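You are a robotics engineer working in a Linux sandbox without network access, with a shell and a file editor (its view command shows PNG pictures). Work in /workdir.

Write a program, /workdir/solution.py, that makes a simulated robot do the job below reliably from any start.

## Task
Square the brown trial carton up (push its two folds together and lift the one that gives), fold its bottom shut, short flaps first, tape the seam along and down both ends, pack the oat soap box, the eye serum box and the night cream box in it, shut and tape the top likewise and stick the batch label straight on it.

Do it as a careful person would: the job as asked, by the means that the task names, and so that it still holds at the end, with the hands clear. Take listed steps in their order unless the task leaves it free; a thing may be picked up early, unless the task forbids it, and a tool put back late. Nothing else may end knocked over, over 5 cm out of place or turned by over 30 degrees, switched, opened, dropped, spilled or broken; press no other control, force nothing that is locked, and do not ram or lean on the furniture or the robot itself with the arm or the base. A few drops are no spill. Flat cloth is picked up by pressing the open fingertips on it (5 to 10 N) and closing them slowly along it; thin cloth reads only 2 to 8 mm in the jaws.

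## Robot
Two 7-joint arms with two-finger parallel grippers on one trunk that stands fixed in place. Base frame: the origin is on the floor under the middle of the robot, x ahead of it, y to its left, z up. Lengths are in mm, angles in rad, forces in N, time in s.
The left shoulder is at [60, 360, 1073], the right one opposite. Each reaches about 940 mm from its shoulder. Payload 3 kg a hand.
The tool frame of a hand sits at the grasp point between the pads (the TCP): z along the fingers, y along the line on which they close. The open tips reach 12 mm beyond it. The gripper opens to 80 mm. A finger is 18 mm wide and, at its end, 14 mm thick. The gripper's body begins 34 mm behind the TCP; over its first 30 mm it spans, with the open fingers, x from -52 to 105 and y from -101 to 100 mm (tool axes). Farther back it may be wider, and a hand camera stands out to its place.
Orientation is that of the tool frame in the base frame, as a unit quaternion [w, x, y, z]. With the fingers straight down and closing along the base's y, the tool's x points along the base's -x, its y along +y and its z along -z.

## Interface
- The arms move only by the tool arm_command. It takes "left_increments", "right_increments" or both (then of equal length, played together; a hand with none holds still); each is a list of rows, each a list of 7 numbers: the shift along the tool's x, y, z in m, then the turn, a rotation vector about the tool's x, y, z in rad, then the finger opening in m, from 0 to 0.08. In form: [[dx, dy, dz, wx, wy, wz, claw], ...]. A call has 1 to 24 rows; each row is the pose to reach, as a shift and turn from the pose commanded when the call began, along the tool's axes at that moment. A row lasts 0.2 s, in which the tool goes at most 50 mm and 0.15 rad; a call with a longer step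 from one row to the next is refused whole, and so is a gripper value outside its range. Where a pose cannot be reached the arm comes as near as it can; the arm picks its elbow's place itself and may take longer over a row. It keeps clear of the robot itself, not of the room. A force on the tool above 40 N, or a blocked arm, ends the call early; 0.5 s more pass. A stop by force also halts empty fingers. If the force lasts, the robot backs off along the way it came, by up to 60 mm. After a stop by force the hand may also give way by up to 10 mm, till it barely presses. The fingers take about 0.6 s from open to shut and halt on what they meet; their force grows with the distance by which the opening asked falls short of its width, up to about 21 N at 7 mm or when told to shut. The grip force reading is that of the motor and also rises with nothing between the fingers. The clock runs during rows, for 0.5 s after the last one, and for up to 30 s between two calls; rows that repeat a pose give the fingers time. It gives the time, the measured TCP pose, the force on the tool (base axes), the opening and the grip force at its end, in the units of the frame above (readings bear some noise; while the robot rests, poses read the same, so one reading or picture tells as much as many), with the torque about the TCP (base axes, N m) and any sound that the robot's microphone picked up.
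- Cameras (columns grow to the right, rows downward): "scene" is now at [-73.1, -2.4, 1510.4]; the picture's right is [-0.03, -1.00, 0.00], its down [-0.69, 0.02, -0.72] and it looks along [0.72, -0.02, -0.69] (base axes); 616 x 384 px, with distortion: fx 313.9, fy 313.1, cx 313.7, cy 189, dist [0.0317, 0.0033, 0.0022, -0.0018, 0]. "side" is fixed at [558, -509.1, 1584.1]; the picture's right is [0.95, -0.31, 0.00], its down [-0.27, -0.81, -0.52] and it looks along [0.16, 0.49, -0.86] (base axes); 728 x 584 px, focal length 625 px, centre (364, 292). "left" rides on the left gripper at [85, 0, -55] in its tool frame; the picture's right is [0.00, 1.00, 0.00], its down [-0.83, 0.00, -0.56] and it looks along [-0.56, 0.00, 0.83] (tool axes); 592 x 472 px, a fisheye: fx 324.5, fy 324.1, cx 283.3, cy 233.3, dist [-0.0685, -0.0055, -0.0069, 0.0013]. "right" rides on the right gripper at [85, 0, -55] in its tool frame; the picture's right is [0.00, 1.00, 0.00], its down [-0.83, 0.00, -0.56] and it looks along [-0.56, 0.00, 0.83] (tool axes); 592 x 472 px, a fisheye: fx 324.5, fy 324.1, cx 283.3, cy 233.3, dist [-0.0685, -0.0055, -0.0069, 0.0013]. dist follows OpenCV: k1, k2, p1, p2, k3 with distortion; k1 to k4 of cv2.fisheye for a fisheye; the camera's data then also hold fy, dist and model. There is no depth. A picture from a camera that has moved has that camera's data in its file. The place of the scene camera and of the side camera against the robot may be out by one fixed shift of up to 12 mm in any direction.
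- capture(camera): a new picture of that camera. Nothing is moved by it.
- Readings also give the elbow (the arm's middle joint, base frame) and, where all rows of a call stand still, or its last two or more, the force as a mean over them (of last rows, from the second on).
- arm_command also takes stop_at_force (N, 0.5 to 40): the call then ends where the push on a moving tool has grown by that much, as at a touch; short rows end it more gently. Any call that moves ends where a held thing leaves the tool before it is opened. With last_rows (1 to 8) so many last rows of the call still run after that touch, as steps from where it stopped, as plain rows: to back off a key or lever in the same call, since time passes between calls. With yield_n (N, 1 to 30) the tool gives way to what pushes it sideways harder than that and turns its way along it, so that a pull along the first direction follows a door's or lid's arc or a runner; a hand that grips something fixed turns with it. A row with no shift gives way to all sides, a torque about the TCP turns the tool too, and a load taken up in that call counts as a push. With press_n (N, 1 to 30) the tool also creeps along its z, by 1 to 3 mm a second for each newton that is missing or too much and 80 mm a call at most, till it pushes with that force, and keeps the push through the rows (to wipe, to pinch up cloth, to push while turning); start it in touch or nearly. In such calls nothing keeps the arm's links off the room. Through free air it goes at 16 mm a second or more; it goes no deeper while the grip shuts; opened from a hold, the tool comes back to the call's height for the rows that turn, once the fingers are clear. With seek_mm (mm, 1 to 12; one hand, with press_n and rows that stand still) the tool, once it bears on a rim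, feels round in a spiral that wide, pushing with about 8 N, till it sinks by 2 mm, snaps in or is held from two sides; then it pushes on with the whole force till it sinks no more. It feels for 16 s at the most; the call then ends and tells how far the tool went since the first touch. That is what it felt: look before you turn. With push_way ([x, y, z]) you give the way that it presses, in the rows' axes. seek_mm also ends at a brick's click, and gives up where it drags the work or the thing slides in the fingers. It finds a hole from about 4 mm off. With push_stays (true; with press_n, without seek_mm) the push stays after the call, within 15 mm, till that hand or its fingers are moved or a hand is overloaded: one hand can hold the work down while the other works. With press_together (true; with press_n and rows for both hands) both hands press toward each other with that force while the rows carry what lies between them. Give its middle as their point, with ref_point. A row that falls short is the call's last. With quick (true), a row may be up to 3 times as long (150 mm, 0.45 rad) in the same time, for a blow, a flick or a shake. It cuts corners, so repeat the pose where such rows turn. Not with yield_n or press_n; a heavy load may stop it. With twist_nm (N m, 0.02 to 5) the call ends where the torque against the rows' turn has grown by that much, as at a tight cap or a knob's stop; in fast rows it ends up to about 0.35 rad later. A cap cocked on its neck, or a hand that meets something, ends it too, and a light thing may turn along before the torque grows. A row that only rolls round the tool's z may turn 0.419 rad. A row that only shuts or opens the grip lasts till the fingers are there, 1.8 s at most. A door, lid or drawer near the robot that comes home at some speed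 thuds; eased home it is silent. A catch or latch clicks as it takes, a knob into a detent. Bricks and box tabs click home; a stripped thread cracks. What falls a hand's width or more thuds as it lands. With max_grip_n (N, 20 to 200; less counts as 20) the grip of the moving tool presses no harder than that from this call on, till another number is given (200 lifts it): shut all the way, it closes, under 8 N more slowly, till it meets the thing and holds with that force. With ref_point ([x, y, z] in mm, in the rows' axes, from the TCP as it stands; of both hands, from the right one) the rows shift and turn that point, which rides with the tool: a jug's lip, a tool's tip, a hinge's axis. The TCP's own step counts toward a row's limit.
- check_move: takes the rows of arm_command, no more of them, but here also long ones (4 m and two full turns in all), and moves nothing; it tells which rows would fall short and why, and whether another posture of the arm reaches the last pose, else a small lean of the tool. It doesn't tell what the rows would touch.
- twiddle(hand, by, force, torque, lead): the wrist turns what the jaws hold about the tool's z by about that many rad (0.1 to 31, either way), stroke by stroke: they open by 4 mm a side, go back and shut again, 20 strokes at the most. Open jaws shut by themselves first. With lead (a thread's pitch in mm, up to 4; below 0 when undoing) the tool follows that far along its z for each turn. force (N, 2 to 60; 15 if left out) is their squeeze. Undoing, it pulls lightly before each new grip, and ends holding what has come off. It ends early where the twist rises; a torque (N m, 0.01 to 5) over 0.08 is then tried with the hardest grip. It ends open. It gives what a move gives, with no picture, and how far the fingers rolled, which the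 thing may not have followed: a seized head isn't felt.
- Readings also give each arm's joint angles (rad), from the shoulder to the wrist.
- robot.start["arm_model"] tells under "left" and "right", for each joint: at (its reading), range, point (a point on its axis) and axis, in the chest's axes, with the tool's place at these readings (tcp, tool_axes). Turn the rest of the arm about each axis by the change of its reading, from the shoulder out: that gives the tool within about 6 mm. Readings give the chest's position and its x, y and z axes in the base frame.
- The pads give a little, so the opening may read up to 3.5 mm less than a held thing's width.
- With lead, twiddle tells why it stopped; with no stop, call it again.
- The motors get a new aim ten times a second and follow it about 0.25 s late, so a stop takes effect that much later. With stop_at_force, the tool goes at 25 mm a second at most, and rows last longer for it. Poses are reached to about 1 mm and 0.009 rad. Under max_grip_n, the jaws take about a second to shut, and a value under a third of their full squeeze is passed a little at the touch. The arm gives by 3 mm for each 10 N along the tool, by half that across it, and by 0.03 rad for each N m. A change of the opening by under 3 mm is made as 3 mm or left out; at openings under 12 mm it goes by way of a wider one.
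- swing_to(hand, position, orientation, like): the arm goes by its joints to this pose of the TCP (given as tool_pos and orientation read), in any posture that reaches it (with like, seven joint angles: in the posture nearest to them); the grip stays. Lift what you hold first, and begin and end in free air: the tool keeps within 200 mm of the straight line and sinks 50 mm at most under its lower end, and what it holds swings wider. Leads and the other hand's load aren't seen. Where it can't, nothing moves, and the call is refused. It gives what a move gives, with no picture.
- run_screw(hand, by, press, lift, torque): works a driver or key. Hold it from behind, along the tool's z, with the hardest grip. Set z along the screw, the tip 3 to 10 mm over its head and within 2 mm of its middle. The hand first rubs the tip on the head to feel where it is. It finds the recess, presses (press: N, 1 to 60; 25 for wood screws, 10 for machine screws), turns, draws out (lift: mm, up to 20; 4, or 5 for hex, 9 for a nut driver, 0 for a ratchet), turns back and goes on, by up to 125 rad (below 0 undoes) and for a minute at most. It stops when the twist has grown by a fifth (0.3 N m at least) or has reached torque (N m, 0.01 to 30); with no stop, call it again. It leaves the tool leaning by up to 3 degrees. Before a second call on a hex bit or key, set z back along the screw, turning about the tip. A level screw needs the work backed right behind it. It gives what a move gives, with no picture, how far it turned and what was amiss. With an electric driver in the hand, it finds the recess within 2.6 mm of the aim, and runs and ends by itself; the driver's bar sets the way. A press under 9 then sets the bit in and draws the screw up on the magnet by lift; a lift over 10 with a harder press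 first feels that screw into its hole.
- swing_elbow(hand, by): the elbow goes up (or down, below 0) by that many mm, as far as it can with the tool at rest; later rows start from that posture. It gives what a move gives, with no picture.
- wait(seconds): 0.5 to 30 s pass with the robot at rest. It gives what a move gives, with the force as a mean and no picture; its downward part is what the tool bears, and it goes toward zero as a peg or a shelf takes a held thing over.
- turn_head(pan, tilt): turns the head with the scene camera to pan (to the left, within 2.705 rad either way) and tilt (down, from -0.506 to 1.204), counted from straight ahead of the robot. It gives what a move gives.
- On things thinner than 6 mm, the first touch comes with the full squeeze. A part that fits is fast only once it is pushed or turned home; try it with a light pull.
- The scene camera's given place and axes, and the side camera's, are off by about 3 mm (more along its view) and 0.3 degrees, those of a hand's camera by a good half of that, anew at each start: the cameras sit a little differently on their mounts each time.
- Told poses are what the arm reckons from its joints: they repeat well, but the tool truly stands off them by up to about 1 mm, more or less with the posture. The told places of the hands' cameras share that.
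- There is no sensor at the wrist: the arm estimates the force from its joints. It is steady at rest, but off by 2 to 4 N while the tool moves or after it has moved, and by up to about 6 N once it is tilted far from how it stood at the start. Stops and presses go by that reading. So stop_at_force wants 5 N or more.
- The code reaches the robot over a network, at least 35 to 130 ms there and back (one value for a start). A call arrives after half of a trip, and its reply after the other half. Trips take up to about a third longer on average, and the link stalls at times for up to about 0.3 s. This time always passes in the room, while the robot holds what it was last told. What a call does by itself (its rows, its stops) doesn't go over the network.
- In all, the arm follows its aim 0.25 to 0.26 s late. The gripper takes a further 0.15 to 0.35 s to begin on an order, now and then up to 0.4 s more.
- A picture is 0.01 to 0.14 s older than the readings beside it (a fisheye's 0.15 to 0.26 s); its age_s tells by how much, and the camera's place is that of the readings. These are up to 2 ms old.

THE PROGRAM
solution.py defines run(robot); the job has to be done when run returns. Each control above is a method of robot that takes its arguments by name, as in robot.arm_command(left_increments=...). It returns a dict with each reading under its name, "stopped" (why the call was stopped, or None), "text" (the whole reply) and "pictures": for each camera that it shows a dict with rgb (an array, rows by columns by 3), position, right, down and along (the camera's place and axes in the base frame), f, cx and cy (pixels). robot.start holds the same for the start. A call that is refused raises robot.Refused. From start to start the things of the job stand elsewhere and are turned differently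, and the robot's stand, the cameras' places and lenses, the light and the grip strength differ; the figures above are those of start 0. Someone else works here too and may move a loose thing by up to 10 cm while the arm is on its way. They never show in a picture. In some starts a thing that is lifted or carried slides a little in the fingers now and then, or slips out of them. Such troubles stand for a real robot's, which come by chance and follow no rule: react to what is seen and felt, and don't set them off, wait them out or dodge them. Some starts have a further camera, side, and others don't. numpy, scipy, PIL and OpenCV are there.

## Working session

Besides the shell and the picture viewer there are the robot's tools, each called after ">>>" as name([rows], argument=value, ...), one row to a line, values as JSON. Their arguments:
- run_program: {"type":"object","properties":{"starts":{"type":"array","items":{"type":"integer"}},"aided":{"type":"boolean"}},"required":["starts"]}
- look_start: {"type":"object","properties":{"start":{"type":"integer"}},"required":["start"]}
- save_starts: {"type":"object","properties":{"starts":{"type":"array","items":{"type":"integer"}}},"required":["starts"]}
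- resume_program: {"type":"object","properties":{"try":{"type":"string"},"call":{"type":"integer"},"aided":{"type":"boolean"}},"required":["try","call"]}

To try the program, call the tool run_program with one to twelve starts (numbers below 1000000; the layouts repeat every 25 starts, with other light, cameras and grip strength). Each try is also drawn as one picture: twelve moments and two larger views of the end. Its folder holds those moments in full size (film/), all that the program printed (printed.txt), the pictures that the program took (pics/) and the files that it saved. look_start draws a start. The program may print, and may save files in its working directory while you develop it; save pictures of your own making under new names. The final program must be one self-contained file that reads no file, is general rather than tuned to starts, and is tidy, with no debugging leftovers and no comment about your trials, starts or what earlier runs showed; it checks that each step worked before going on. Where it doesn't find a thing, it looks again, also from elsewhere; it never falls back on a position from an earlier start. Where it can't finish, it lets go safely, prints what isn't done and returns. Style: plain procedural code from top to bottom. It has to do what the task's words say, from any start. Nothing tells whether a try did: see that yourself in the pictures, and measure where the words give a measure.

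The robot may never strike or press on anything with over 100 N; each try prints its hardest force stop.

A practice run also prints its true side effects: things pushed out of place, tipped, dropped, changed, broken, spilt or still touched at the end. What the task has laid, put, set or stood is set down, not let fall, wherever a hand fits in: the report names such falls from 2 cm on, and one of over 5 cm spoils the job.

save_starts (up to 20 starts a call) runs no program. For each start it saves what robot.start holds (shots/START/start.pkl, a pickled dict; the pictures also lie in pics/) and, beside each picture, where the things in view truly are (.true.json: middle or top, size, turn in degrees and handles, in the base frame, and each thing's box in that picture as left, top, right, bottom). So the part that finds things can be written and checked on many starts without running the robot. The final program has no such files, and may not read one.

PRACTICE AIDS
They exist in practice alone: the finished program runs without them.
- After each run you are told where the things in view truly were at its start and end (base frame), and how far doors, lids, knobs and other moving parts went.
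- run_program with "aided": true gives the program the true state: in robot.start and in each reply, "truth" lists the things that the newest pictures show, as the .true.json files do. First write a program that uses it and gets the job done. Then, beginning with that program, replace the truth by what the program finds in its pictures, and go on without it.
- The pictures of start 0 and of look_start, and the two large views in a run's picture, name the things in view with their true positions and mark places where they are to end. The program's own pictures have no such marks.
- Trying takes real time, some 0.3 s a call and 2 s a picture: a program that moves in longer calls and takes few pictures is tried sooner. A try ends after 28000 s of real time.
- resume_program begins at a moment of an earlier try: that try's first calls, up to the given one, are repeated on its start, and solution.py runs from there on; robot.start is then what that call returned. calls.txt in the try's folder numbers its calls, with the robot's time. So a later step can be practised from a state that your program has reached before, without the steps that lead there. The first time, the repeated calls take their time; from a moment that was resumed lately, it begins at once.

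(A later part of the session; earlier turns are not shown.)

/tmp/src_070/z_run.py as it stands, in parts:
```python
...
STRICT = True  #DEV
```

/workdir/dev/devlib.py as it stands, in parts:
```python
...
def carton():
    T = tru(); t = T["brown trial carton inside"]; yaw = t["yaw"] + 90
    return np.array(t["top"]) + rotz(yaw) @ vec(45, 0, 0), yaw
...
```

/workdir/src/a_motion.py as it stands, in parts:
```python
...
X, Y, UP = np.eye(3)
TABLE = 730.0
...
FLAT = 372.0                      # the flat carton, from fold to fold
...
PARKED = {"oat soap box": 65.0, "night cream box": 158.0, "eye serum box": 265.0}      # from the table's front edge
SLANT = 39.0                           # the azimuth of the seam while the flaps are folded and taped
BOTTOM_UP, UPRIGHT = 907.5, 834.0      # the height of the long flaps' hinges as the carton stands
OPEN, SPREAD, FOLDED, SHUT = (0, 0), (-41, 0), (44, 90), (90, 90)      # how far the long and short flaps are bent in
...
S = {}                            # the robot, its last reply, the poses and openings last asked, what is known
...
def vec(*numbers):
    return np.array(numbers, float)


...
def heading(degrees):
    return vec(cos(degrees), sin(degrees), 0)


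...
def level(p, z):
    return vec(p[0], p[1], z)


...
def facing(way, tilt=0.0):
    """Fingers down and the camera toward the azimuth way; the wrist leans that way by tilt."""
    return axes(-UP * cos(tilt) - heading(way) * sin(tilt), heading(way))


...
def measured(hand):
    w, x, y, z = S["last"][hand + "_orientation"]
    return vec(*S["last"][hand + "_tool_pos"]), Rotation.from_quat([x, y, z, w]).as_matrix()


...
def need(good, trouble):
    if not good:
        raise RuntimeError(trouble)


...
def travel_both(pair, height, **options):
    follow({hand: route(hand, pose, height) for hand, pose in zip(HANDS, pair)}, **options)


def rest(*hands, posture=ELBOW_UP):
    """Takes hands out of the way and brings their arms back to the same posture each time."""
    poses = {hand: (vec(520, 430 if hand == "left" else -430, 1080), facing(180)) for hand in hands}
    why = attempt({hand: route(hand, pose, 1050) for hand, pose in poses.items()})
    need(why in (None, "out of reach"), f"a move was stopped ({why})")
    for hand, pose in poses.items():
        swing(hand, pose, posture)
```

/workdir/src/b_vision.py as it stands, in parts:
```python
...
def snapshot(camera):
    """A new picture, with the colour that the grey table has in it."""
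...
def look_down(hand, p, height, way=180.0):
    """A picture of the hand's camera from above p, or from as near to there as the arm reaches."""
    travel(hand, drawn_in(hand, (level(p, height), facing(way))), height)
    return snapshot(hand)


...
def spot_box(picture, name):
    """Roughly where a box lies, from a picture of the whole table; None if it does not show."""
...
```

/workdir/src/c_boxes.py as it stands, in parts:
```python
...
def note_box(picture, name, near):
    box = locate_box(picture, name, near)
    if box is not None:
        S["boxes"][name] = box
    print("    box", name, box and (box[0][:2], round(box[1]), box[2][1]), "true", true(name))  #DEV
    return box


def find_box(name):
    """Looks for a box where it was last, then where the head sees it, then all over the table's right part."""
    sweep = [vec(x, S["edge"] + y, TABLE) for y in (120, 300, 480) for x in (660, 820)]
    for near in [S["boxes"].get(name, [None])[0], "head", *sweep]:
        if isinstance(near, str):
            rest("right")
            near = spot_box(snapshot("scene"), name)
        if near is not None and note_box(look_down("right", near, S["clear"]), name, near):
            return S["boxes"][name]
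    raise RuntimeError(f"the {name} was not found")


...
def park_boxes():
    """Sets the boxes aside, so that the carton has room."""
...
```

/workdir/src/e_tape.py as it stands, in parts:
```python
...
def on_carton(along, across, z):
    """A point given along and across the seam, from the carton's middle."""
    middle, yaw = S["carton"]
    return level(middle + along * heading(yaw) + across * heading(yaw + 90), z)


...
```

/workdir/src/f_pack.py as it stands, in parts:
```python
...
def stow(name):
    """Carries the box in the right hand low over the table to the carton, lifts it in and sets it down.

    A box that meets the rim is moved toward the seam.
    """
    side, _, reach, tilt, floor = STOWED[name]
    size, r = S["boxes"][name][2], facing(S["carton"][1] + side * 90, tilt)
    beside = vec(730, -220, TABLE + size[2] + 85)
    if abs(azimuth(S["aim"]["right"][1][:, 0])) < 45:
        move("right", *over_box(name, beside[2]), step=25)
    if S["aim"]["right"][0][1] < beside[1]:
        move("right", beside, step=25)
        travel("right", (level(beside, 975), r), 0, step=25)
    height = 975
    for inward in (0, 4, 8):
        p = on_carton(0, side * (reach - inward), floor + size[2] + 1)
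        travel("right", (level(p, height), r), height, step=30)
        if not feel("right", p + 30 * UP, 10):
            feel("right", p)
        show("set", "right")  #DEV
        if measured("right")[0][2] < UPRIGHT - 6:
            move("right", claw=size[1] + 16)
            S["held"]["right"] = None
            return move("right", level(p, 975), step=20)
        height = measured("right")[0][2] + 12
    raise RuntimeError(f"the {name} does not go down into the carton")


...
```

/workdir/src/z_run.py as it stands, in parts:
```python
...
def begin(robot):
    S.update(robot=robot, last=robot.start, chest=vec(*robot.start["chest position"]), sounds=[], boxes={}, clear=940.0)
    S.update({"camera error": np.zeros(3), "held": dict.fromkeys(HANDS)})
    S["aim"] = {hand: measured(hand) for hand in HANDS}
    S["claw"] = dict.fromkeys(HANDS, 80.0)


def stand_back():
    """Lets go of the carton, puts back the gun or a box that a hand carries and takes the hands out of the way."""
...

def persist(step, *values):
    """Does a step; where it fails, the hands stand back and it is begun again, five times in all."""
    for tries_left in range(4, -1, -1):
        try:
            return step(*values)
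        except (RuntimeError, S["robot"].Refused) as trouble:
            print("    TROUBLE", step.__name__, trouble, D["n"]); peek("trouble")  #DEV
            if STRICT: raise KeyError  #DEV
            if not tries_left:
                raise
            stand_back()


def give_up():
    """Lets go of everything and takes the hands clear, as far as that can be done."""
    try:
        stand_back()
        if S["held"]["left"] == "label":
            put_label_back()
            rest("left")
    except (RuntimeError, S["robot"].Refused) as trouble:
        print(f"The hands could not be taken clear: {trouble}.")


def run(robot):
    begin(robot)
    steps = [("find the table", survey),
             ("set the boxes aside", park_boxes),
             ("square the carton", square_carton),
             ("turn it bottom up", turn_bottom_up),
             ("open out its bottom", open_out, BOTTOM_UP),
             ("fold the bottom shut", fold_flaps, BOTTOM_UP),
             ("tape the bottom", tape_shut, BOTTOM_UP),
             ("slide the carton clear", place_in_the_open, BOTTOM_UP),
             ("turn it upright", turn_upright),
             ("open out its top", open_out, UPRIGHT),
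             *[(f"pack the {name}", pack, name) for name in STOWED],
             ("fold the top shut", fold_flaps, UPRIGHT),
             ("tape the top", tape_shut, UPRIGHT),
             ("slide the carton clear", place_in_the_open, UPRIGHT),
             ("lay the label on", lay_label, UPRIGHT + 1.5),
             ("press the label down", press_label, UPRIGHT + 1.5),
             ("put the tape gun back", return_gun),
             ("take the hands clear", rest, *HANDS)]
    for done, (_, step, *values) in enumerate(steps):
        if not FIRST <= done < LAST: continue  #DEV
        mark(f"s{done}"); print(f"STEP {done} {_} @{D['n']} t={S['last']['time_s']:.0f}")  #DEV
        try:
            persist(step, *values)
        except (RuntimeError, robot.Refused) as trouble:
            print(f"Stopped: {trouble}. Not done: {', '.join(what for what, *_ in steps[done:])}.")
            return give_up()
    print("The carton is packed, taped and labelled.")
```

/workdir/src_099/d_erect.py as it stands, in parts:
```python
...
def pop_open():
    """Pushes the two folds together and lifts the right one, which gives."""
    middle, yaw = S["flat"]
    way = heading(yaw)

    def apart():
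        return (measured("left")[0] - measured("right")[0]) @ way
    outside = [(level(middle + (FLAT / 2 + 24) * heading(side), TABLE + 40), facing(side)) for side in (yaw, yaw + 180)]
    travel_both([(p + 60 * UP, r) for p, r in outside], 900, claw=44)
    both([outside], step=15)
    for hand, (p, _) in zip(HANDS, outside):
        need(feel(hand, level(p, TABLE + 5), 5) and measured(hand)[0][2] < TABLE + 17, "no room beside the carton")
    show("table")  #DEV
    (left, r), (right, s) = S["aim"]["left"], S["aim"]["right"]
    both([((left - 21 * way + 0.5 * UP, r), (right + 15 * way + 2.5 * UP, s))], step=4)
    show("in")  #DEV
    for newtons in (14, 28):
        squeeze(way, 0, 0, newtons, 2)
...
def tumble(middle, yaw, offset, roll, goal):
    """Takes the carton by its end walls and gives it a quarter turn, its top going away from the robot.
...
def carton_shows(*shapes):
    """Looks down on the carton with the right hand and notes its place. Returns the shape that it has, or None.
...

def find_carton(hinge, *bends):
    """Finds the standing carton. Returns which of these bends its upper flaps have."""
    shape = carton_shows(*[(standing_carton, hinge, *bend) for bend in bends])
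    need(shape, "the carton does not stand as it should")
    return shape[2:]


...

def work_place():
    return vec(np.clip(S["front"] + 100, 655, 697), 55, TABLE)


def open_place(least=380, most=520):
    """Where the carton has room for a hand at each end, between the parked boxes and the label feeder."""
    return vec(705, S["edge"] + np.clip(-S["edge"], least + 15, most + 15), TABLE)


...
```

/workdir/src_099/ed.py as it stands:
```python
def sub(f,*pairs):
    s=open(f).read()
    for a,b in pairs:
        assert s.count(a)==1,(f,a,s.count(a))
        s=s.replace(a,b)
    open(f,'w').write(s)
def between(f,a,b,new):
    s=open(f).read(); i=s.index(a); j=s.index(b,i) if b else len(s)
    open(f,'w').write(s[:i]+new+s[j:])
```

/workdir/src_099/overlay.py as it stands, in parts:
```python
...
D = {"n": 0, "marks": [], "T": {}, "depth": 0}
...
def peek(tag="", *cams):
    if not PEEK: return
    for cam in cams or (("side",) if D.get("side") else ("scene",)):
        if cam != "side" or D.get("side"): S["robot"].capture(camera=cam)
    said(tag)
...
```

View /workdir/runs/105_start400/film.png

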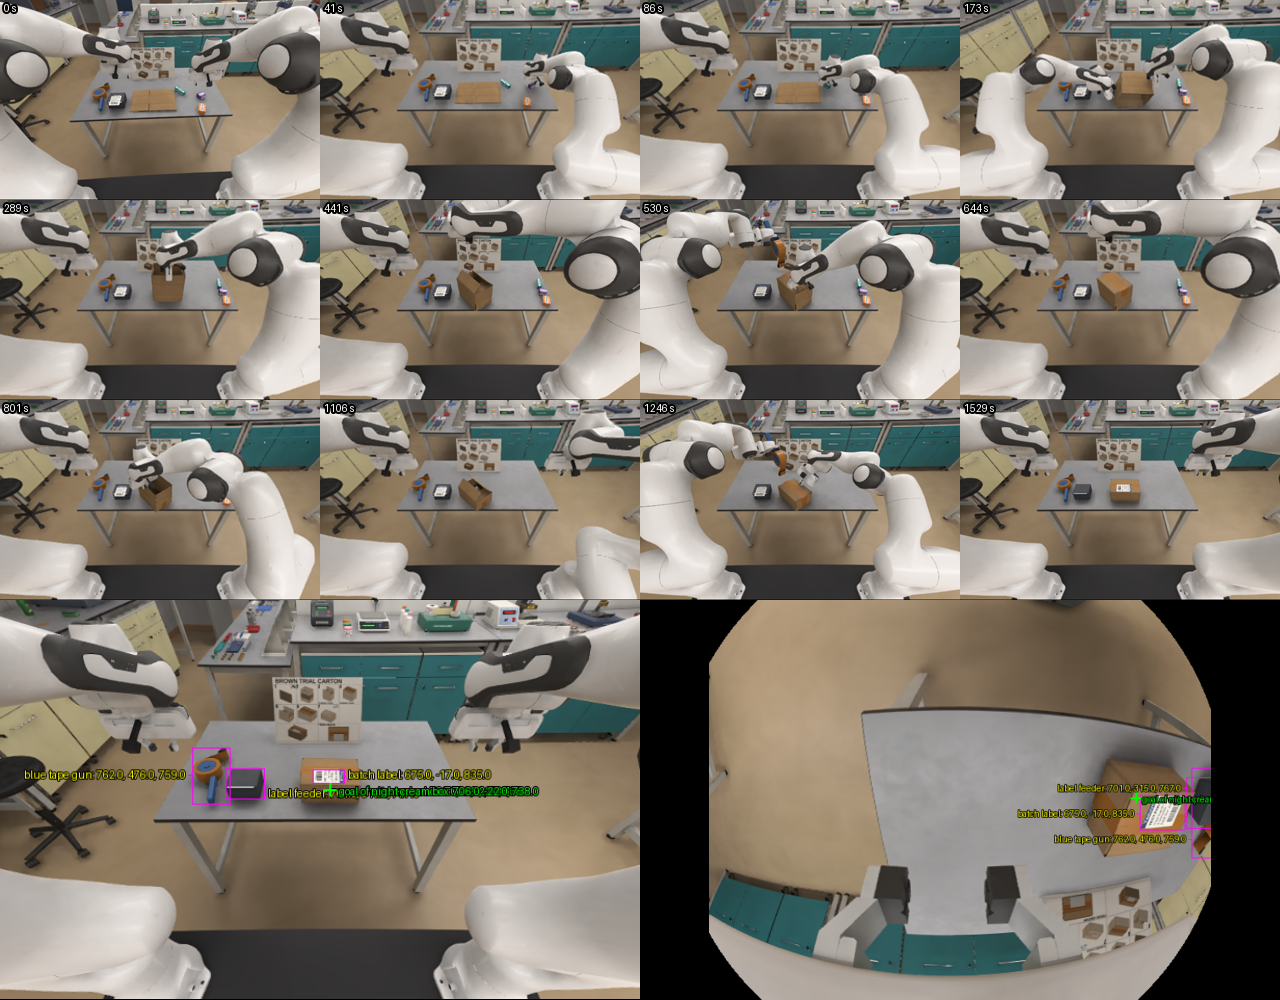

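```bash
cd /workdir/src && grep -n '"clear"' *.py | cut -c1-140; cat e_tape.py
```

```text
b_vision.py:235:    travel(hand, pose, max(pose[0][2] - 60, S["clear"]))
c_boxes.py:34:        if near is not None and note_box(look_down("right", near, S["clear"]), name, near):
c_boxes.py:80:        travel("right", drawn_back(plan[0], 110), S["clear"], claw=opening_for(box))
c_boxes.py:149:    travel("right", drawn_in("right", (top + 50 * UP, r)), S["clear"], claw=0)


# ---------------------------------------------------------------- the tape gun

def find_left(what, locate, near):
    """Looks for the gun or the label with the left hand: where it is expected, where the head sees it, elsewhere."""
    for near in [near, "head", *[vec(x, S["edge"] + y, TABLE) for y in (1020, 880) for x in (720, 620)]]:
        if isinstance(near, str):
            rest("left")
            near = (locate(snapshot("scene")) or [None])[0]
        found = None if near is None else locate(look_down("left", near, 980))
        if found:
            return found
    raise RuntimeError(f"the {what} was not found")


def find_label():
    S["label"] = find_left("batch label", locate_label, S.get("label", [None])[0])
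    p, yaw = S["label"]
    S["feeder"] = level(p + 14 * heading(yaw), TABLE), yaw, (144, 118, FEEDER_TOP - TABLE)
    return p, yaw


def find_gun():
    """Finds the tape gun, and turns it back over where it has fallen on its back."""
    for _ in range(7):
        p, yaw, overturned = find_left("tape gun", locate_gun, S.get("gun", [None])[0])
        S["gun"] = p, yaw
        if not overturned:
            return p, yaw
        free = S["feeder"][0] + vec(-55, 182, 0), 24.0
        if np.linalg.norm(p - free[0]) < 20 and abs(wrap(yaw - free[1])) < 8:
            turn_gun_over()
        else:
            drag_gun(free, vec(22, -11, 62), 56)
    raise RuntimeError("the tape gun could not be turned back over")


def on_handle(gun, z, tilt=COCKED):
    return level(gun[0], z), facing(gun[1] + 180, tilt)


def holds_gun():
    return 17 < gap("left") < 27


def drag_gun(goal, offset=48 * UP, width=22.0):
    """Nips the top of the gun, with the hand above the feeder, and draws it over the table.

    By default it nips the handle; offset and width give another part, from the handle's grasp point on the table.
    """
    def nip(gun, up):
        return gun[0] + turned(UP, gun[1]) @ offset + up * UP, facing(gun[1] + 180)
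    travel("left", nip(S["gun"], 82), 930, claw=width + 22)
    feel("left", nip(S["gun"], 0)[0])
    held_up = S["aim"]["left"][0][2] - nip(goal, 0)[0][2]
    attempt({"left": [S["aim"]["left"]]}, claw=0)
    show("nip", "left")  #DEV
    if -7 < gap("left") - width < 16 and not attempt({"left": [nip(goal, held_up)]}, step=6, turn=0.04):
        S["gun"] = goal
    move("left", claw=width + 22)
    shift("left", 50 * UP, step=20)


def turn_gun_over():
    """Lifts the overturned gun by the end of its handle till it hangs, turns it about and lays it down again.

    The fingers then point ahead, so that the nose trails as it comes down.
    """
    p, yaw = S["gun"]
    end = p - 71 * heading(yaw)

    def at(ahead, up, way, tilt=0.0):
        return end + ahead * heading(yaw) + up * UP, facing(yaw + way, tilt)
    travel("left", at(0, 90, 180), 930, claw=44)
    feel("left", at(0, 22, 180)[0])
    attempt({"left": [S["aim"]["left"]]}, claw=19)
    lifting = [(0, 180, 180), (70, 245, 180), (150, 272, 180), (160, 330, 180), (160, 330, 90), (160, 330, 0)]
    lowering = [(290 - 285 * cos(rise), 32 + 272 * sin(rise), 0, -38 * sin(rise) ** 2) for rise in range(80, -1, -10)]
    for stop in lifting + lowering:
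        if gap("left") > 20:
            attempt({"left": [at(*stop)]}, step=10, turn=0.08)
            show("flip", "left"); gun_in_hand()  #DEV
    move("left", claw=44)
    shift("left", 80 * UP, step=20)


def gun_room(gun):
    """The room that the gun, and the hand deep on its handle, have to the feeder and the carton."""
    p, r = on_handle(gun, TABLE + TIP, 0)
    points = np.vstack([hand_points(on_handle(gun, p[2]), 40), p + lattice(-203, -30, -45, 80, -30, 10) @ r.T])
    return room(points, [S["feeder"], (*S["carton"], (LENGTH, WIDTH, 230))])


def free_place(gun):
    """The nearest place of the gun in which the hand gets down round its handle."""
    for _, x, y in sorted((np.hypot(x, y), x, y) for x in range(-150, 151, 10) for y in range(-150, 151, 10)):
        place = gun[0] + vec(x, y, 0), gun[1]
        further = place[0] + 15 * unit(place[0] - shoulder("left")), gun[1]
        if place[0][0] > S["front"] + 60 and in_reach("left", on_handle(further, TABLE + TIP)) and gun_room(place) > 14:
            return place
    raise RuntimeError("there is no room for the hand round the tape gun's handle")


def gun_ready():
    """The way from above the table to where the gun waits, upright and clear of the carton."""
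    return [(vec(690, 460, 1050), facing(190)), (vec(690, 340, 1110), axes(-Y, UP + 0.5 * X))]


def lift_gun(gun):
    """Shuts the hand on the handle and lifts the gun a little. Tells whether it holds."""
    for claw in (28, 19, 0):
        attempt({"left": [S["aim"]["left"]]}, claw=claw)
    return holds_gun() and not attempt({"left": [on_handle(gun, TABLE + 40)]}, step=6) and holds_gun()


def take_gun():
    """Takes the gun deep in the left hand, with the palm on its handle."""
    find_label()
    for _ in range(6):
        gun = find_gun()
        S.setdefault("gun home", gun)
        grasp = on_handle(gun, TABLE + TIP + 1.7)
        if gun_room(gun) < 6 or not in_reach("left", grasp):
            drag_gun(free_place(gun))
            continue
        travel("left", on_handle(gun, TABLE + 90), 930, claw=40)
        if not feel("left", grasp[0] + 6 * UP):
            attempt({"left": [grasp]}, step=1.2)
            show("deep", "left")  #DEV
            if lift_gun(gun):
                S["held"]["left"], S["cocked"] = "gun", COCKED
                gun_in_hand()  #DEV
                follow({"left": [on_handle(gun, 900)]}, step=12)
                if DROP: return  #DEV
                return follow({"left": route("left", gun_ready()[0], 1000) + gun_ready()[1:]}, step=30, turn=0.1)
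        move("left", claw=40)
        move("left", *on_handle(gun, TABLE + 100), step=20)
    raise RuntimeError("the tape gun could not be picked up")


def lay_gun_down(height=1200):
    """Takes the gun off the carton at a height and lays it near where it was at first, but with room for the hand."""
    gun = S["gun"] = free_place(S["gun home"])
    high = [drawn_in("left", (level(p, height), r)) for p, r in (S["aim"]["left"], gun_ready()[1])]
    follow({"left": [*high, *gun_ready()[::-1], on_handle(gun, 900), on_handle(gun, TABLE + 100)]}, step=30, turn=0.1)
    follow({"left": [on_handle(gun, TABLE + 35)]}, step=12)
    attempt({"left": [on_handle(gun, TABLE + TIP + 2.6)]}, step=2)
    move("left", claw=40)
    S["held"]["left"] = None
    shift("left", 90 * UP, step=20)


def return_gun():
    """Draws the gun back to where it lay at first, after carrying it over the feeder if it has fallen beyond that."""
    home = S["gun home"]
    for _ in range(4):
        p, yaw = find_gun()
        if np.linalg.norm(p - home[0]) < 20 and abs(wrap(yaw - home[1])) < 8:
            return
        if p[1] < S["feeder"][0][1]:
            take_gun()
            lay_gun_down(1110)
        else:
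            drag_gun((home[0] + 6 * heading(home[1] + 90), home[1]))
    raise RuntimeError("the tape gun is not back in its place")


# ---------------------------------------------------------------- taping

def on_carton(along, across, z):
    """A point given along and across the seam, from the carton's middle."""
    middle, yaw = S["carton"]
    return level(middle + along * heading(yaw) + across * heading(yaw + 90), z)


def rolling(along, z, lean, twist=0.0, askew=0.0):
    """The pose that has the axle of the gun's roller over the seam and the gun leaning ahead by an angle.

    The hand leans by twist more than the gun, which so is pried round in the jaws and pressed against a wall.
    With the gun a little askew to the seam, the wrist can twist further.
    """
    ahead = heading(S["carton"][1] + askew)
    r = axes(np.cross(ahead, UP), ahead * sin(lean) + UP * cos(lean))
    return on_carton(along, 0, z) - r @ ROLLER, r @ turned(UP, -SAG * sin(lean) - twist) @ turned(Y, -S["cocked"])


def astride(z):
    """The pose that has the open right fingertips on both long flaps, at the near end of the seam."""
    return by_tip(on_carton(-78, 0, z), facing(S["carton"][1] + 180, 8))


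def at_the_side(z):
    """The pose that has the right fingertips near the hinge of the right flap, with the hand clear of the gun."""
    return by_tip(on_carton(0, -57, z), facing(S["carton"][1] - 100, 45))


def roll(*stops, step=5):
    """Takes the roller through stops, each as for rolling(), as near as the arm reaches."""
    why = attempt({"left": [rolling(*stop) for stop in stops]}, step=step, turn=0.1)
    roller()  #DEV
    need(why in (None, "out of reach"), f"the tape gun was stopped ({why})")
    need(15 < gap("left") < 36, "the tape gun left the hand")


def roller_held_up():
    """By how much the roller is kept from the height asked, which tells how hard it presses."""
    is_at, asked = [p + r @ ROLLER for p, r in (measured("left"), S["aim"]["left"])]
    return is_at[2] - asked[2]


def leverage():
    """The moment in N m with which the gun tries to turn in the jaws."""
    return vec(*S["last"]["left_moment"]) @ measured("left")[1][:, 2]


def pry(along, z, lean, askew, moment, most):
    """Twists the hand till the roller presses on a wall with that moment. Returns the twist.

    It ends early where the carton gives way instead of the jaws, or where the jaws or the wrist near their end.
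    It presses harder while the tape has not been heard to take.
    """
    idle, share = leverage(), 0.0
    for twist in np.sign(moment) * np.arange(2, most + 1, 2):
        before, shut = share, gap("left")
        roll((along, z, lean, twist, askew))
        share = (leverage() - idle) / moment
        gives_way = before > max(share, 0.6) and gap("left") < shut + 0.35
        enough = (share > 1 or gives_way) if "rip" in S["sounds"] else share > 1.6
        if enough or gap("left") > 28.5 or S["last"]["left_joint angles"][6] > 2.02:
            break
    return twist


def roll_to_far_end(top, most):
    """Rolls on over the edge and down the far wall, and raises the handle there till the blade cuts.

    The hand twists by most at the most to press the roller on that wall.
    """
    wall, askew = END + 17, 10
    roll((END - 6, top + 3, 41), step=7)
    roll((END + 34, top + 6, 49), (END + 36, top - 14, 55, 0, askew))
    twist = pry(wall, top - 14, 55, askew, 0.75, most)
    roll((wall, top - LEG, 55, twist, askew), step=4)
    peek()  #DEV
    S["sounds"] = []
    for lean in range(46, 21, -4):
        roll((wall, top - LEG, lean, twist, askew))
        if "snap" in S["sounds"]:
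            break
    roll((wall + 14, top - LEG, lean, 0, askew), (END + 36, top - LEG + 10, 35), (END + 36, top + 60, 35), step=12)
    need("snap" in S["sounds"], "the tape was not cut")
    gun_in_hand()  #DEV


def touch_seam(top):
    """Presses the roller on the seam. Returns the height of the carton's top as the gun in the hand feels it.

    Where the tape does not take, the gun has swung aside in the jaws, and the hand tries other leans.
    """
    for S["cocked"] in COCKED + vec(1.5, 5, -2, -5.5):
        roll((25, top + 22, 45), step=10)
        gun_in_hand()  #DEV
        S["sounds"] = []
        for z in np.arange(top + 12, top - 9, -4):
            roll((25, z, 45), step=4)
            if roller_held_up() > 2.5:
                break
        felt = z + roller_held_up() - 12
        roll((29, felt + 6, 45), step=4)
        if "rip" in S["sounds"]:
            return felt
        roll((25, top + 22, 45), step=10)
    raise RuntimeError("the tape does not take")


def press_flaps(top):
    stopped = attempt({"right": [astride(top + 60), astride(top - 10)]}, step=8)
    return not stopped and measured("right")[0][2] < top + TIP + 6


def tack_flaps(top):
    """Holds the long flaps down and tapes the far half of the seam, so that they stay shut by themselves.

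    Returns the height of the carton's top as the gun feels it.
    """
    travel("right", astride(top + 90), top + 150, claw=70)
    need(any(press_flaps(top) for _ in range(3)), "the long flaps do not go down")
    show("hold", "right"); peek()  #DEV
    p, r = rolling(25, top + 50, 45)
    follow({"left": [(p + 120 * heading(S["carton"][1] + 83) + 60 * UP, r), (p, r)]}, turn=0.1)
    felt = touch_seam(top)
    roll_to_far_end(felt, 2)
    S["flaps"] = SHUT
    follow({"right": [astride(top + 50)]}, step=15)
    peek("tacked")  #DEV
    return felt


def tape_seam(top, felt):
    """Runs one strip up the near wall, along the seam and down the far wall."""
    travel("right", at_the_side(top + 50), top + 70, claw=0)
    follow({"right": [at_the_side(top - 5)]}, step=8)
    show("side", "right"); peek()  #DEV
    S["sounds"] = []
    roll((0, felt + 60, 10), (-END - 28, felt + 50, 10), step=40)
    roll((-END - 24, felt - LEG, 15), step=15)
    twist = pry(-END - 13, felt - LEG, 15, 0, -0.8, 12)
    roll((-END - 13, felt - 3, 15, twist), step=4)
    roll((-END - 12, felt - 3, 15), (-END - 12, felt + 15, 18), (-END + 6, felt + 17, 41))
    roll((-END + 10, felt + 8, 41), (0, felt + 6, 41))
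    peek()  #DEV
    roll_to_far_end(felt, 16)
    follow({"right": [at_the_side(top + 50)]}, step=15)


def taped(hinge):
    """Looks at the seam and at both ends. Tells whether tape lies all along them."""
    find_carton(hinge, SHUT)
    yaw = S["carton"][1]
    good = tape_shows(snapshot("right"), on_carton(0, 0, hinge + 1.5), heading(yaw + 90), heading(yaw), END - 10)
    for hand, side in (("right", -1), ("left", 1)):
        picture = look_from(hand, on_carton(side * 225, side * 100, hinge + 100), yaw + 128 - 90 * side, 14)
        good &= tape_shows(picture, on_carton(side * END, 0, hinge - 24), heading(yaw + 90), UP, 16)
        rest(hand)
    return good


def tape_shut(hinge):
    if S["flaps"] == SHUT:
        find_gun()
        rest("left")
        if taped(hinge):
            return
    top = hinge + 1.5
    place_for_work(hinge, S["flaps"])
    take_gun()
    find_carton(hinge, S["flaps"])
    need(stands_at(work_place(), SLANT), "the carton has left its place")
    tape_seam(top, tack_flaps(top))
    lay_gun_down(max(top + 240, 1110))
    rest(*HANDS)
    need(taped(hinge), "tape is missing on the seam or on an end")
```

```bash
cd /workdir/src && cat g_label.py; cat overlay.py
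```

```text
# ---------------------------------------------------------------- the label

def pointing(p, way, pitch):
    """The pose that has the pads one above the other, sloping down by pitch toward an azimuth.

    The fingers come in slantwise from the left, since the wrist cannot bend straight ahead.
    """
    return p, axes(heading(way) * cos(pitch) - UP * sin(pitch), heading(way - 90)) @ turned(Y, 28)


def at_feeder(back, up):
    """A pose of the left hand, given from the free end of the label on the feeder."""
    p, yaw = S["label"]
    return pointing(p - (53 + back) * heading(yaw) + up * UP, yaw, 35)


def take_label():
    """Pinches the label's free end and peels it off the feeder."""
    S["label"] = locate_label(look_from("left", level(find_label()[0], 1050))) or S["label"]
    rest("left")
    travel("left", at_feeder(40, 60), 930, claw=24, turn=0.1)
    follow({"left": [at_feeder(25, 10)]}, step=15)
    follow({"left": [at_feeder(10, 6), at_feeder(0, 1)]}, step=4)
    attempt({"left": [at_feeder(0, 15)]}, claw=0)
    S["held"]["left"] = "label"
    show("shut", "left")  #DEV
    follow({"left": [at_feeder(2, 18), at_feeder(6, 24), at_feeder(11, 48), at_feeder(16, 78)]}, step=4)
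    follow({"left": [at_feeder(16, 150)]}, step=12)


def put_label_back():
    travel("left", at_feeder(-60, 130), 975, step=25, turn=0.08)
    follow({"left": [at_feeder(-60, 100), at_feeder(-25, 75), at_feeder(0, 26)]}, step=8)
    move("left", claw=24)
    S["held"]["left"] = None
    follow({"left": [at_feeder(40, 40), at_feeder(40, 130)]}, step=8)


def label_in_hand():
    """By what angle the label hangs askew in the left hand and how far aside it is held; None if it does not show."""
    p, yaw = S["aim"]["left"][0], S["carton"][1]
    down = -heading(yaw) * cos(55) - UP * sin(55)
    picture = look_from("right", p + 60 * down + 260 * np.cross(heading(yaw + 90), down), yaw + 180, 21)
    print(true("batch label"), p)  #DEV
    view = chart(picture, p + 58 * down, heading(yaw + 90), down, (70, 34), 1.0)
    rows = [(24 + k, (cells[0] + cells[-1]) / 2 - 70)
            for k, cells in enumerate(map(np.flatnonzero, tinted(view, "white")))
            if len(cells) and 68 < cells[-1] - cells[0] < 86]
    if len(rows) < 40:
        return None
    slope, aside = np.polyfit(*zip(*rows), 1)
    print("    label in hand", len(rows), np.degrees(np.arctan(slope)), aside)  #DEV
    return np.degrees(np.arctan(slope)), aside


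def dab(along, across, top, tilt=0.0):
    """Presses the right fingertips on the top of the carton."""
    p, r = by_tip(on_carton(along, across, top + 9 * sin(tilt)), facing(S["carton"][1] + 180, tilt))
    move("right", p + 12 * UP, r, step=20)
    need(feel("right", p - 8 * UP, 7), "the top of the carton was not met")


def lay_label(top):
    """Rolls the label down on the near long flap, from its hanging end on, and holds it there while letting go."""
    def at(lift, up=0.0, askew=0.0, aside=0.0):
        p = on_carton(-29 + 76 * cos(lift), LABEL_OUT - aside, top + 25 + 76 * sin(lift) + up)
        p, r = pointing(p, S["carton"][1] + 180, 45)
        return p, r @ turned(Y, -askew)
    if not S["held"]["left"]:
        take_label()
    find_carton(top - 1.5, SHUT)
    rest("right")
    travel("left", at(53, 30), 975, step=25, turn=0.08)
    pause(1.5)
    hanging = label_in_hand()
    if hanging is None:
        S["held"]["left"] = None
    need(hanging, "the label is not in the hand")
    follow({"left": [at(53, 30, *hanging), at(53, 0, *hanging)]}, step=6)
    follow({"left": [at(lift, 0, *hanging) for lift in range(52, -1, -4)]}, step=4)
    show("laid", "left")  #DEV
    travel("right", by_tip(on_carton(-75, LABEL_OUT, top + 40), facing(S["carton"][1] + 180, 25)), 930, claw=36)
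    dab(-38, LABEL_OUT, top, 25)
    shift("right", -7 * UP, step=4)
    move("left", claw=12)
    S["held"]["left"] = None
    follow({"left": [drawn_back(S["aim"]["left"], 35)]}, step=3)
    follow({"left": [drawn_back(S["aim"]["left"], 100)]})
    show("away"); peek("away", "scene"); print(true("batch label"))  #DEV
    shift("right", 60 * UP, step=20)
    rest("left")


def label_on_carton(top):
    """The label's place along and across the seam, and the angle between its length and the seam."""
    find_carton(top - 1.5, SHUT)
    middle, yaw = S["carton"]
    found = label_in(chart(snapshot("right"), level(middle, top), X, Y, (95, 130), 1.0), yaw + 180)
    need(found, "the label does not lie flat on the carton")
    return *((found[0] - middle) @ turned(UP, yaw))[:2], wrap(found[1] - yaw, 180)


def press_label(top):
    """Presses the label down from end to end."""
    place_in_the_open(top - 1.5)
    along, across, _ = label_on_carton(top)
    travel("right", by_tip(on_carton(along - 46, across, top + 30), facing(S["carton"][1] + 180)), 930, claw=30)
    for more in range(-46, 47, 23):
        dab(along + more, across, top)
        shift("right", 12 * UP)
    along, across, askew = label_on_carton(top)
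    print("    label", along, across, askew)  #DEV
    need(abs(askew) < 5 and abs(across) < 44 and abs(along) < 50, "the label does not lie straight on the carton")


# ================= DEV OVERLAY =================
import pickle, base64, copy, zlib, traceback, time as _time, sys as _sys
np.set_printoptions(precision=1, suppress=True, linewidth=200)
D = {"n": 0, "marks": [], "T": {}, "depth": 0}
class Proxy:
    def __init__(self, robot): self._r = robot; self.start = robot.start; self.Refused = robot.Refused
    def __getattr__(self, name):
        f = getattr(self._r, name)
        def call(**k):
            r = f(**k)
            D["n"] += 1
            if name == "capture":
                T = r.get("truth") or []
                if isinstance(T, dict): T = T["things"]
                D["new"] = {t["name"].replace("brown trial carton", "").strip() or "C": t for t in T}
                D["T"].update(D["new"])
                D.setdefault("truths", []).append((D["n"], k["camera"], D["new"]))
            else:
                open("joints.txt", "a").write(f"{D['n']} {name} " + " | ".join(f"{np.array(r[h + '_tool_pos'])} {np.round(np.degrees(r[h + '_joint angles'])).astype(int)} {np.round(r[h + '_elbow']).astype(int)}" for h in HANDS) + "\n")
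                for l in r["text"].split("\n"):
                    if l.startswith("heard") and "rip" not in l: print("   **", D["n"], l[:100])
                if r.get("stopped") and "changed by as much" not in r["stopped"]: print("   !!", D["n"], r["stopped"][:150])
                if "out of reach" in r["text"]: print("   !!", D["n"], [l[:200] for l in r["text"].split("\n") if "out of reach" in l])
            return r
        return call
def mark(name):
    D["marks"].append((name, D["n"], zlib.compress(pickle.dumps({k: v for k, v in S.items() if k not in ("robot", "last")}))))
def traced(name):
    f = globals()[name]
    def g(*a, **k):
        mark(name); print("  " * D["depth"] + f"> {name} @{D['n']} t={S['last']['time_s']:.0f}")
        D["depth"] += 1
        try: return f(*a, **k)
        finally: D["depth"] -= 1
    globals()[name] = g
def show(tag="", hands=HANDS):
    for h in ([hands] if isinstance(hands, str) else hands):
        p, R = measured(h)
        print(f"    [{tag}] @{D['n']} {h[0]} {p} e{p - S['aim'][h][0]} F{force(h)} g{gap(h)}")
def roller():
    m, yaw = S["carton"]; A = turned(UP, yaw)
    f = lambda pose: (pose[0] + pose[1] @ turned(Y, S.get('cocked', 0)) @ ROLLER - level(m, 0)) @ A
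    p, R = measured('left'); rot = Rotation.from_matrix(S['aim']['left'][1].T @ R).as_rotvec()[2] / 0.03
    print(f"    roller @{D['n']} {f(measured('left'))} e {f(measured('left')) - f(S['aim']['left'])} F {(force('left') @ A)[[0, 2]]} M {vec(*S['last']['left_moment']) @ R[:, 2]:.2f} T {rot:.2f} g{gap('left')} R {(force('right') @ A)[[0, 2]]} {''.join(s[0] for s in S['sounds'])}")
def gun_in_hand():
    S["robot"].capture(camera="scene")
    t = D["new"].get("blue tape gun"); p, R = measured("left")
    print("        gun in hand", t and (vec(*t["centre"]) - p) @ R, t and [(vec(*h) - p) @ R for h in t.get("handles", [])], t and t.get("handles") and "droop %.1f" % np.degrees((((vec(*t["centre"]) - vec(*t["handles"][0])) @ R)[2] + 0.7) / 94))
def peek(tag="", *cams):
    if not PEEK: return
    for cam in cams or (("side",) if D.get("side") else ("scene",)):
        if cam != "side" or D.get("side"): S["robot"].capture(camera=cam)
    said(tag)
def said(tag=""):
    d = D.get("new", {})
    short = lambda n: "".join(w[0] for w in n.split()[:2])
    text = " ".join(f"{short(n)}={t['now']:.0f}" for n, t in sorted(d.items()) if "now" in t)
    for a, b in (("left wall", "right wall"),):
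        if a in d and b in d:
            p, q = np.array(d[a]["centre"]), np.array(d[b]["centre"]); text += f" | mid {(p + q) / 2} az {azimuth(p - q):.1f}"
    text += "".join(f" | {n} {t.get('centre', t.get('top'))} y{t['yaw']:.0f} t{t.get('tilt')}" for n, t in d.items() if n in ("C", "inside"))
    if d: print(f"    T {tag} @{D['n']}", text)
def true(name):
    t = D.get("new", {}).get(name)
    return t and (t.get("centre"), t.get("yaw"), t.get("tilt"))
for _n in TRACE: 
    if _n in globals(): traced(_n)
_run = run
STRICT = False; DROP = False; FIRST, LAST = 0, 99
def go_on(first, last=99):
    global FIRST, LAST, begin
    FIRST, LAST = first, last
    keep, begin = begin, lambda robot: None
    try: _run(S["robot"])
    finally: begin = keep
def run(robot):
    t0 = _time.time()
    out = _sys.stdout; _sys.stdout = open("log.txt", "w", buffering=1)
    robot = Proxy(robot)
    D["side"] = "side" in robot.start.get("pictures", {})
    try:
        if SAVED:
            D["n"], D["side"], blob = pickle.loads(base64.b64decode(SAVED))
            S.update(pickle.loads(zlib.decompress(blob))); S.update(robot=robot, last=robot.start)
            if "left_tool_pos" not in S["last"]: pause(0.5)
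        elif CODE: begin(robot)
        if CODE: exec(CODE, globals())
        else: _run(robot)
    except Exception:
        print("DEV EXC", D["n"], "".join(traceback.format_exc().splitlines(True)[-7:]))
    finally:
        mark("end")
        pickle.dump((D["side"], D["marks"], D.get("truths")), open("state.pkl", "wb"))
        print(f"END @{D['n']} t={S['last'].get('time_s')} real={_time.time() - t0:.0f}")
        _sys.stdout.close(); _sys.stdout = out
        print("".join(l[:200] for l in open("log.txt").readlines()[-2:]))
```

```bash
cd /workdir && cp -r src src_105 && cd src && PYTHONPATH=. python3 - <<'E'
from ed import *
import re
# the height at which the hand clears the open carton
for f in ('b_vision.py','c_boxes.py'):
    s=open(f).read().replace('S["clear"]','CLEAR'); open(f,'w').write(s)
sub('a_motion.py',('''SLANT = 39.0   ''','''CLEAR = 940.0                          # the height at which a hand passes over the boxes and the upright carton
SLANT = 39.0   '''))
sub('c_boxes.py',('''    for near in [S["boxes"].get(name, [None])[0], "head", *sweep]:
        if isinstance(near, str):
            rest("right")
            near = spot_box(snapshot("scene"), name)
        if near is not None and note_box(look_down("right", near, CLEAR), name, near):
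''','''    height = CLEAR
    for near in [S["boxes"].get(name, [None])[0], "head", *sweep]:
        if isinstance(near, str):
            rest("right")
            near, height = spot_box(snapshot("scene"), name), 1010
        if near is not None and note_box(look_down("right", near, height), name, near):
'''))
sub('d_erect.py',('''    outside = [(level(middle + (FLAT / 2 + 24) * heading(side), TABLE + 40), facing(side)) for side in (yaw, yaw + 180)]
    travel_both([(p + 60 * UP, r) for p, r in outside], 900, claw=44)
''','''    outside = [(level(middle + (FLAT / 2 + 24) * heading(side), TABLE + 74), facing(side)) for side in (yaw, yaw + 180)]
    travel_both([(p + 26 * UP, r) for p, r in outside], 900, claw=44)
'''))
between('d_erect.py','def find_carton(hinge','def work_place','''def carton_shape(*shapes):
    shape = carton_shows(*shapes)
    need(shape, "the carton does not stand as it should")
    return shape


def find_carton(hinge, *bends):
    """Finds the standing carton. Returns which of these bends its upper flaps have."""
    return carton_shape(*[(standing_carton, hinge, *bend) for bend in bends])[2:]


def quarter_turn(before, after, height, offset, roll, goal):
    """Turns the carton from the shape before to the shape after.

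    The hands set it down more exactly than the camera sees it, so the difference corrects later pictures.
    """
    if S["again"] and carton_shape(before, after) == after:
        return
    tumble(level(S["carton"][0], height), S["carton"][1], offset, roll, goal)
    S["carton"] = level(goal, TABLE), 90.0
    rest("left")
    need(carton_shape(before, after) == after, "the carton has not turned with the hands")
    error = S["carton"][0] - level(goal, TABLE)
    if np.linalg.norm(error) < 7:
        S["camera error"] = S["camera error"] + error / 2 @ S["aim"]["right"][1]
        S["carton"] = S["carton"][0] - error / 2, S["carton"][1]


def turn_bottom_up():
    goal = vec(705, S["carton"][0][1], BOTTOM_UP - 52)
    quarter_turn((lying_tube, 90), (standing_carton, BOTTOM_UP, *OPEN), TABLE + 78.5, vec(-20, 0, 40), -35, goal)


def turn_on_its_side():
    goal = level(open_place(360, 360), TABLE + 78.5)
    quarter_turn((standing_carton, BOTTOM_UP, *SHUT), (lying_carton,), BOTTOM_UP - 51.5, vec(-40, 0, 10), -35, goal)


def turn_upright():
    goal = level(open_place(360, 360), UPRIGHT - 51.5)
    quarter_turn((lying_carton,), (standing_carton, UPRIGHT, *OPEN), TABLE + 78.5, vec(-25, 0, 40), -65, goal)


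''')
sub('f_pack.py',('''    A box that meets the rim is moved toward the seam.
''','''    A box that meets the rim is moved toward the seam, and one that meets another box away from it.
'''),('''    height = 975
    for inward in (0, 4, 8):
        p = on_carton(0, side * (reach - inward), floor + size[2] + 1)
''','''    height = 975
    for tries_left in range(3, -1, -1):
        p = on_carton(0, side * reach, floor + size[2] + 1)
'''),('''        if measured("right")[0][2] < UPRIGHT - 6:
''','''        z = measured("right")[0][2]
        if z < (p[2] + 12 if tries_left else UPRIGHT - 6):
'''),('''        height = measured("right")[0][2] + 12
''','''        height, reach = z + 12, reach + (4 if z < UPRIGHT - 6 else -4)
'''))
sub('z_run.py',('''sounds=[], boxes={}, clear=940.0)''','''sounds=[], boxes={}, again=False)'''),
('''             ("turn it upright", turn_upright),
''','''             ("turn it on its side", turn_on_its_side),
             ("turn it upright", turn_upright),
'''))
between('z_run.py','def persist','def give_up','''def persist(step, *values):
    """Does a step, in five tries at the most.

    After a failed one the hands stand back, and a box that has come into the carton's way is set aside again.
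    """
    for tries in range(5):
        S["again"] = tries > 0
        try:
            if tries:
                stand_back()
            if tries and S["boxes"] and step not in (survey, park_boxes, pack):
                park_boxes()
            return step(*values)
        except (RuntimeError, S["robot"].Refused) as trouble:
            print("    TROUBLE", step.__name__, trouble, D["n"]); peek("trouble")  #DEV
            if STRICT: raise KeyError  #DEV
            if tries == 4:
                raise RuntimeError(trouble) from None


''')
E
./mk.py final && python3 lint.py; awk '/^STEP 8/,/^STEP 9/' ../runs/105_start400/log.txt | cut -c1-160
```

```text
unused set()
long []
1824 lines
STEP 8 turn it upright @308 t=698
> tumble @308 t=698
    [clasp 113.1] @312 l [663.7 103.6 867.9] e[ 0.3  3.5 -0.6] F[-3.8  9.6  2.2] g49.9
    [clasp 113.1] @312 r [ 670.  -151.3  868.4] e[ 1.  -3.7 -0.1] F[-2.  -8.5 -0.7] g49.9
    [turned] @314 l [718.6 -57.9 870.3] e[1.6 3.5 0.4] F[-2.   7.7  2.9] g50.2
    [turned] @314 r [ 717.1 -312.2  868.8] e[ 0.1 -3.6 -1.1] F[-3.6 -7.8 -2.1] g50.2
    [down] @315 l [718.4 -57.6 850.4] e[1.4 3.8 0.5] F[-2.5  8.7  3.1] g50.2
    [down] @315 r [ 718.  -312.   849.7] e[ 1.  -3.4 -0.2] F[-2.3 -7.5 -2.1] g50.2
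    fit [ 684.3 -178.3   90.7] 0.927
    fit [ 713.1 -181.    90.6] 0.978
    T  @323 fb=90 ft=0 lb=90 lt=0 lw=89 rb=90 rt=-0 rw=89 | mid [ 708.5 -186.   808.5] az 90.3 | C [708.0, -184.0, 885.0] y-90 t180 | inside [753.0, -184.0, 809
> tumble @323 t=739
    [clasp 113.3] @327 l [687.6 -54.6 849.2] e[ 2.4  3.4 -0.1] F[-1.8  8.6  3.6] g50.2
    [clasp 113.3] @327 r [ 688.3 -308.7  849.2] e[ 0.6 -4.2 -0.1] F[-3.2 -7.3 -0.7] g49.9
    [turned] @329 l [748.  -57.1 829.7] e[ 1.7  3.8 -0.6] F[-0.5  6.4  0.3] g50.2
    [turned] @329 r [ 746.2 -312.2  830.6] e[-0.1 -3.1  0.3] F[-3.9 -7.  -0.2] g49.9
    [down] @330 l [747.8 -56.9 809.2] e[ 1.5  4.  -1.1] F[-1.   6.7  0.6] g50.2
    [down] @330 r [ 746.3 -311.9  810.8] e[ 0.  -2.8  0.5] F[-4.  -6.5 -1.4] g49.9
    trimmed [ 750.5 -179.9   92.9] 0.895
    fit [ 750.5 -179.7   93. ] 0.905
    fit [ 712.8 -182.8   89.7] 0.987
    T  @338 bt=1 bw=91 ft=0 lt=0 rt=0 | C [784.0, -184.0, 782.0] y-91 t90 | inside [707.0, -183.0, 738.0] y-91 tNone
STEP 9 open out its top @338 t=780
```

```bash
cd /workdir/src && PEEK=0 ./mk.py dev ''
```

```text
(no output)
```

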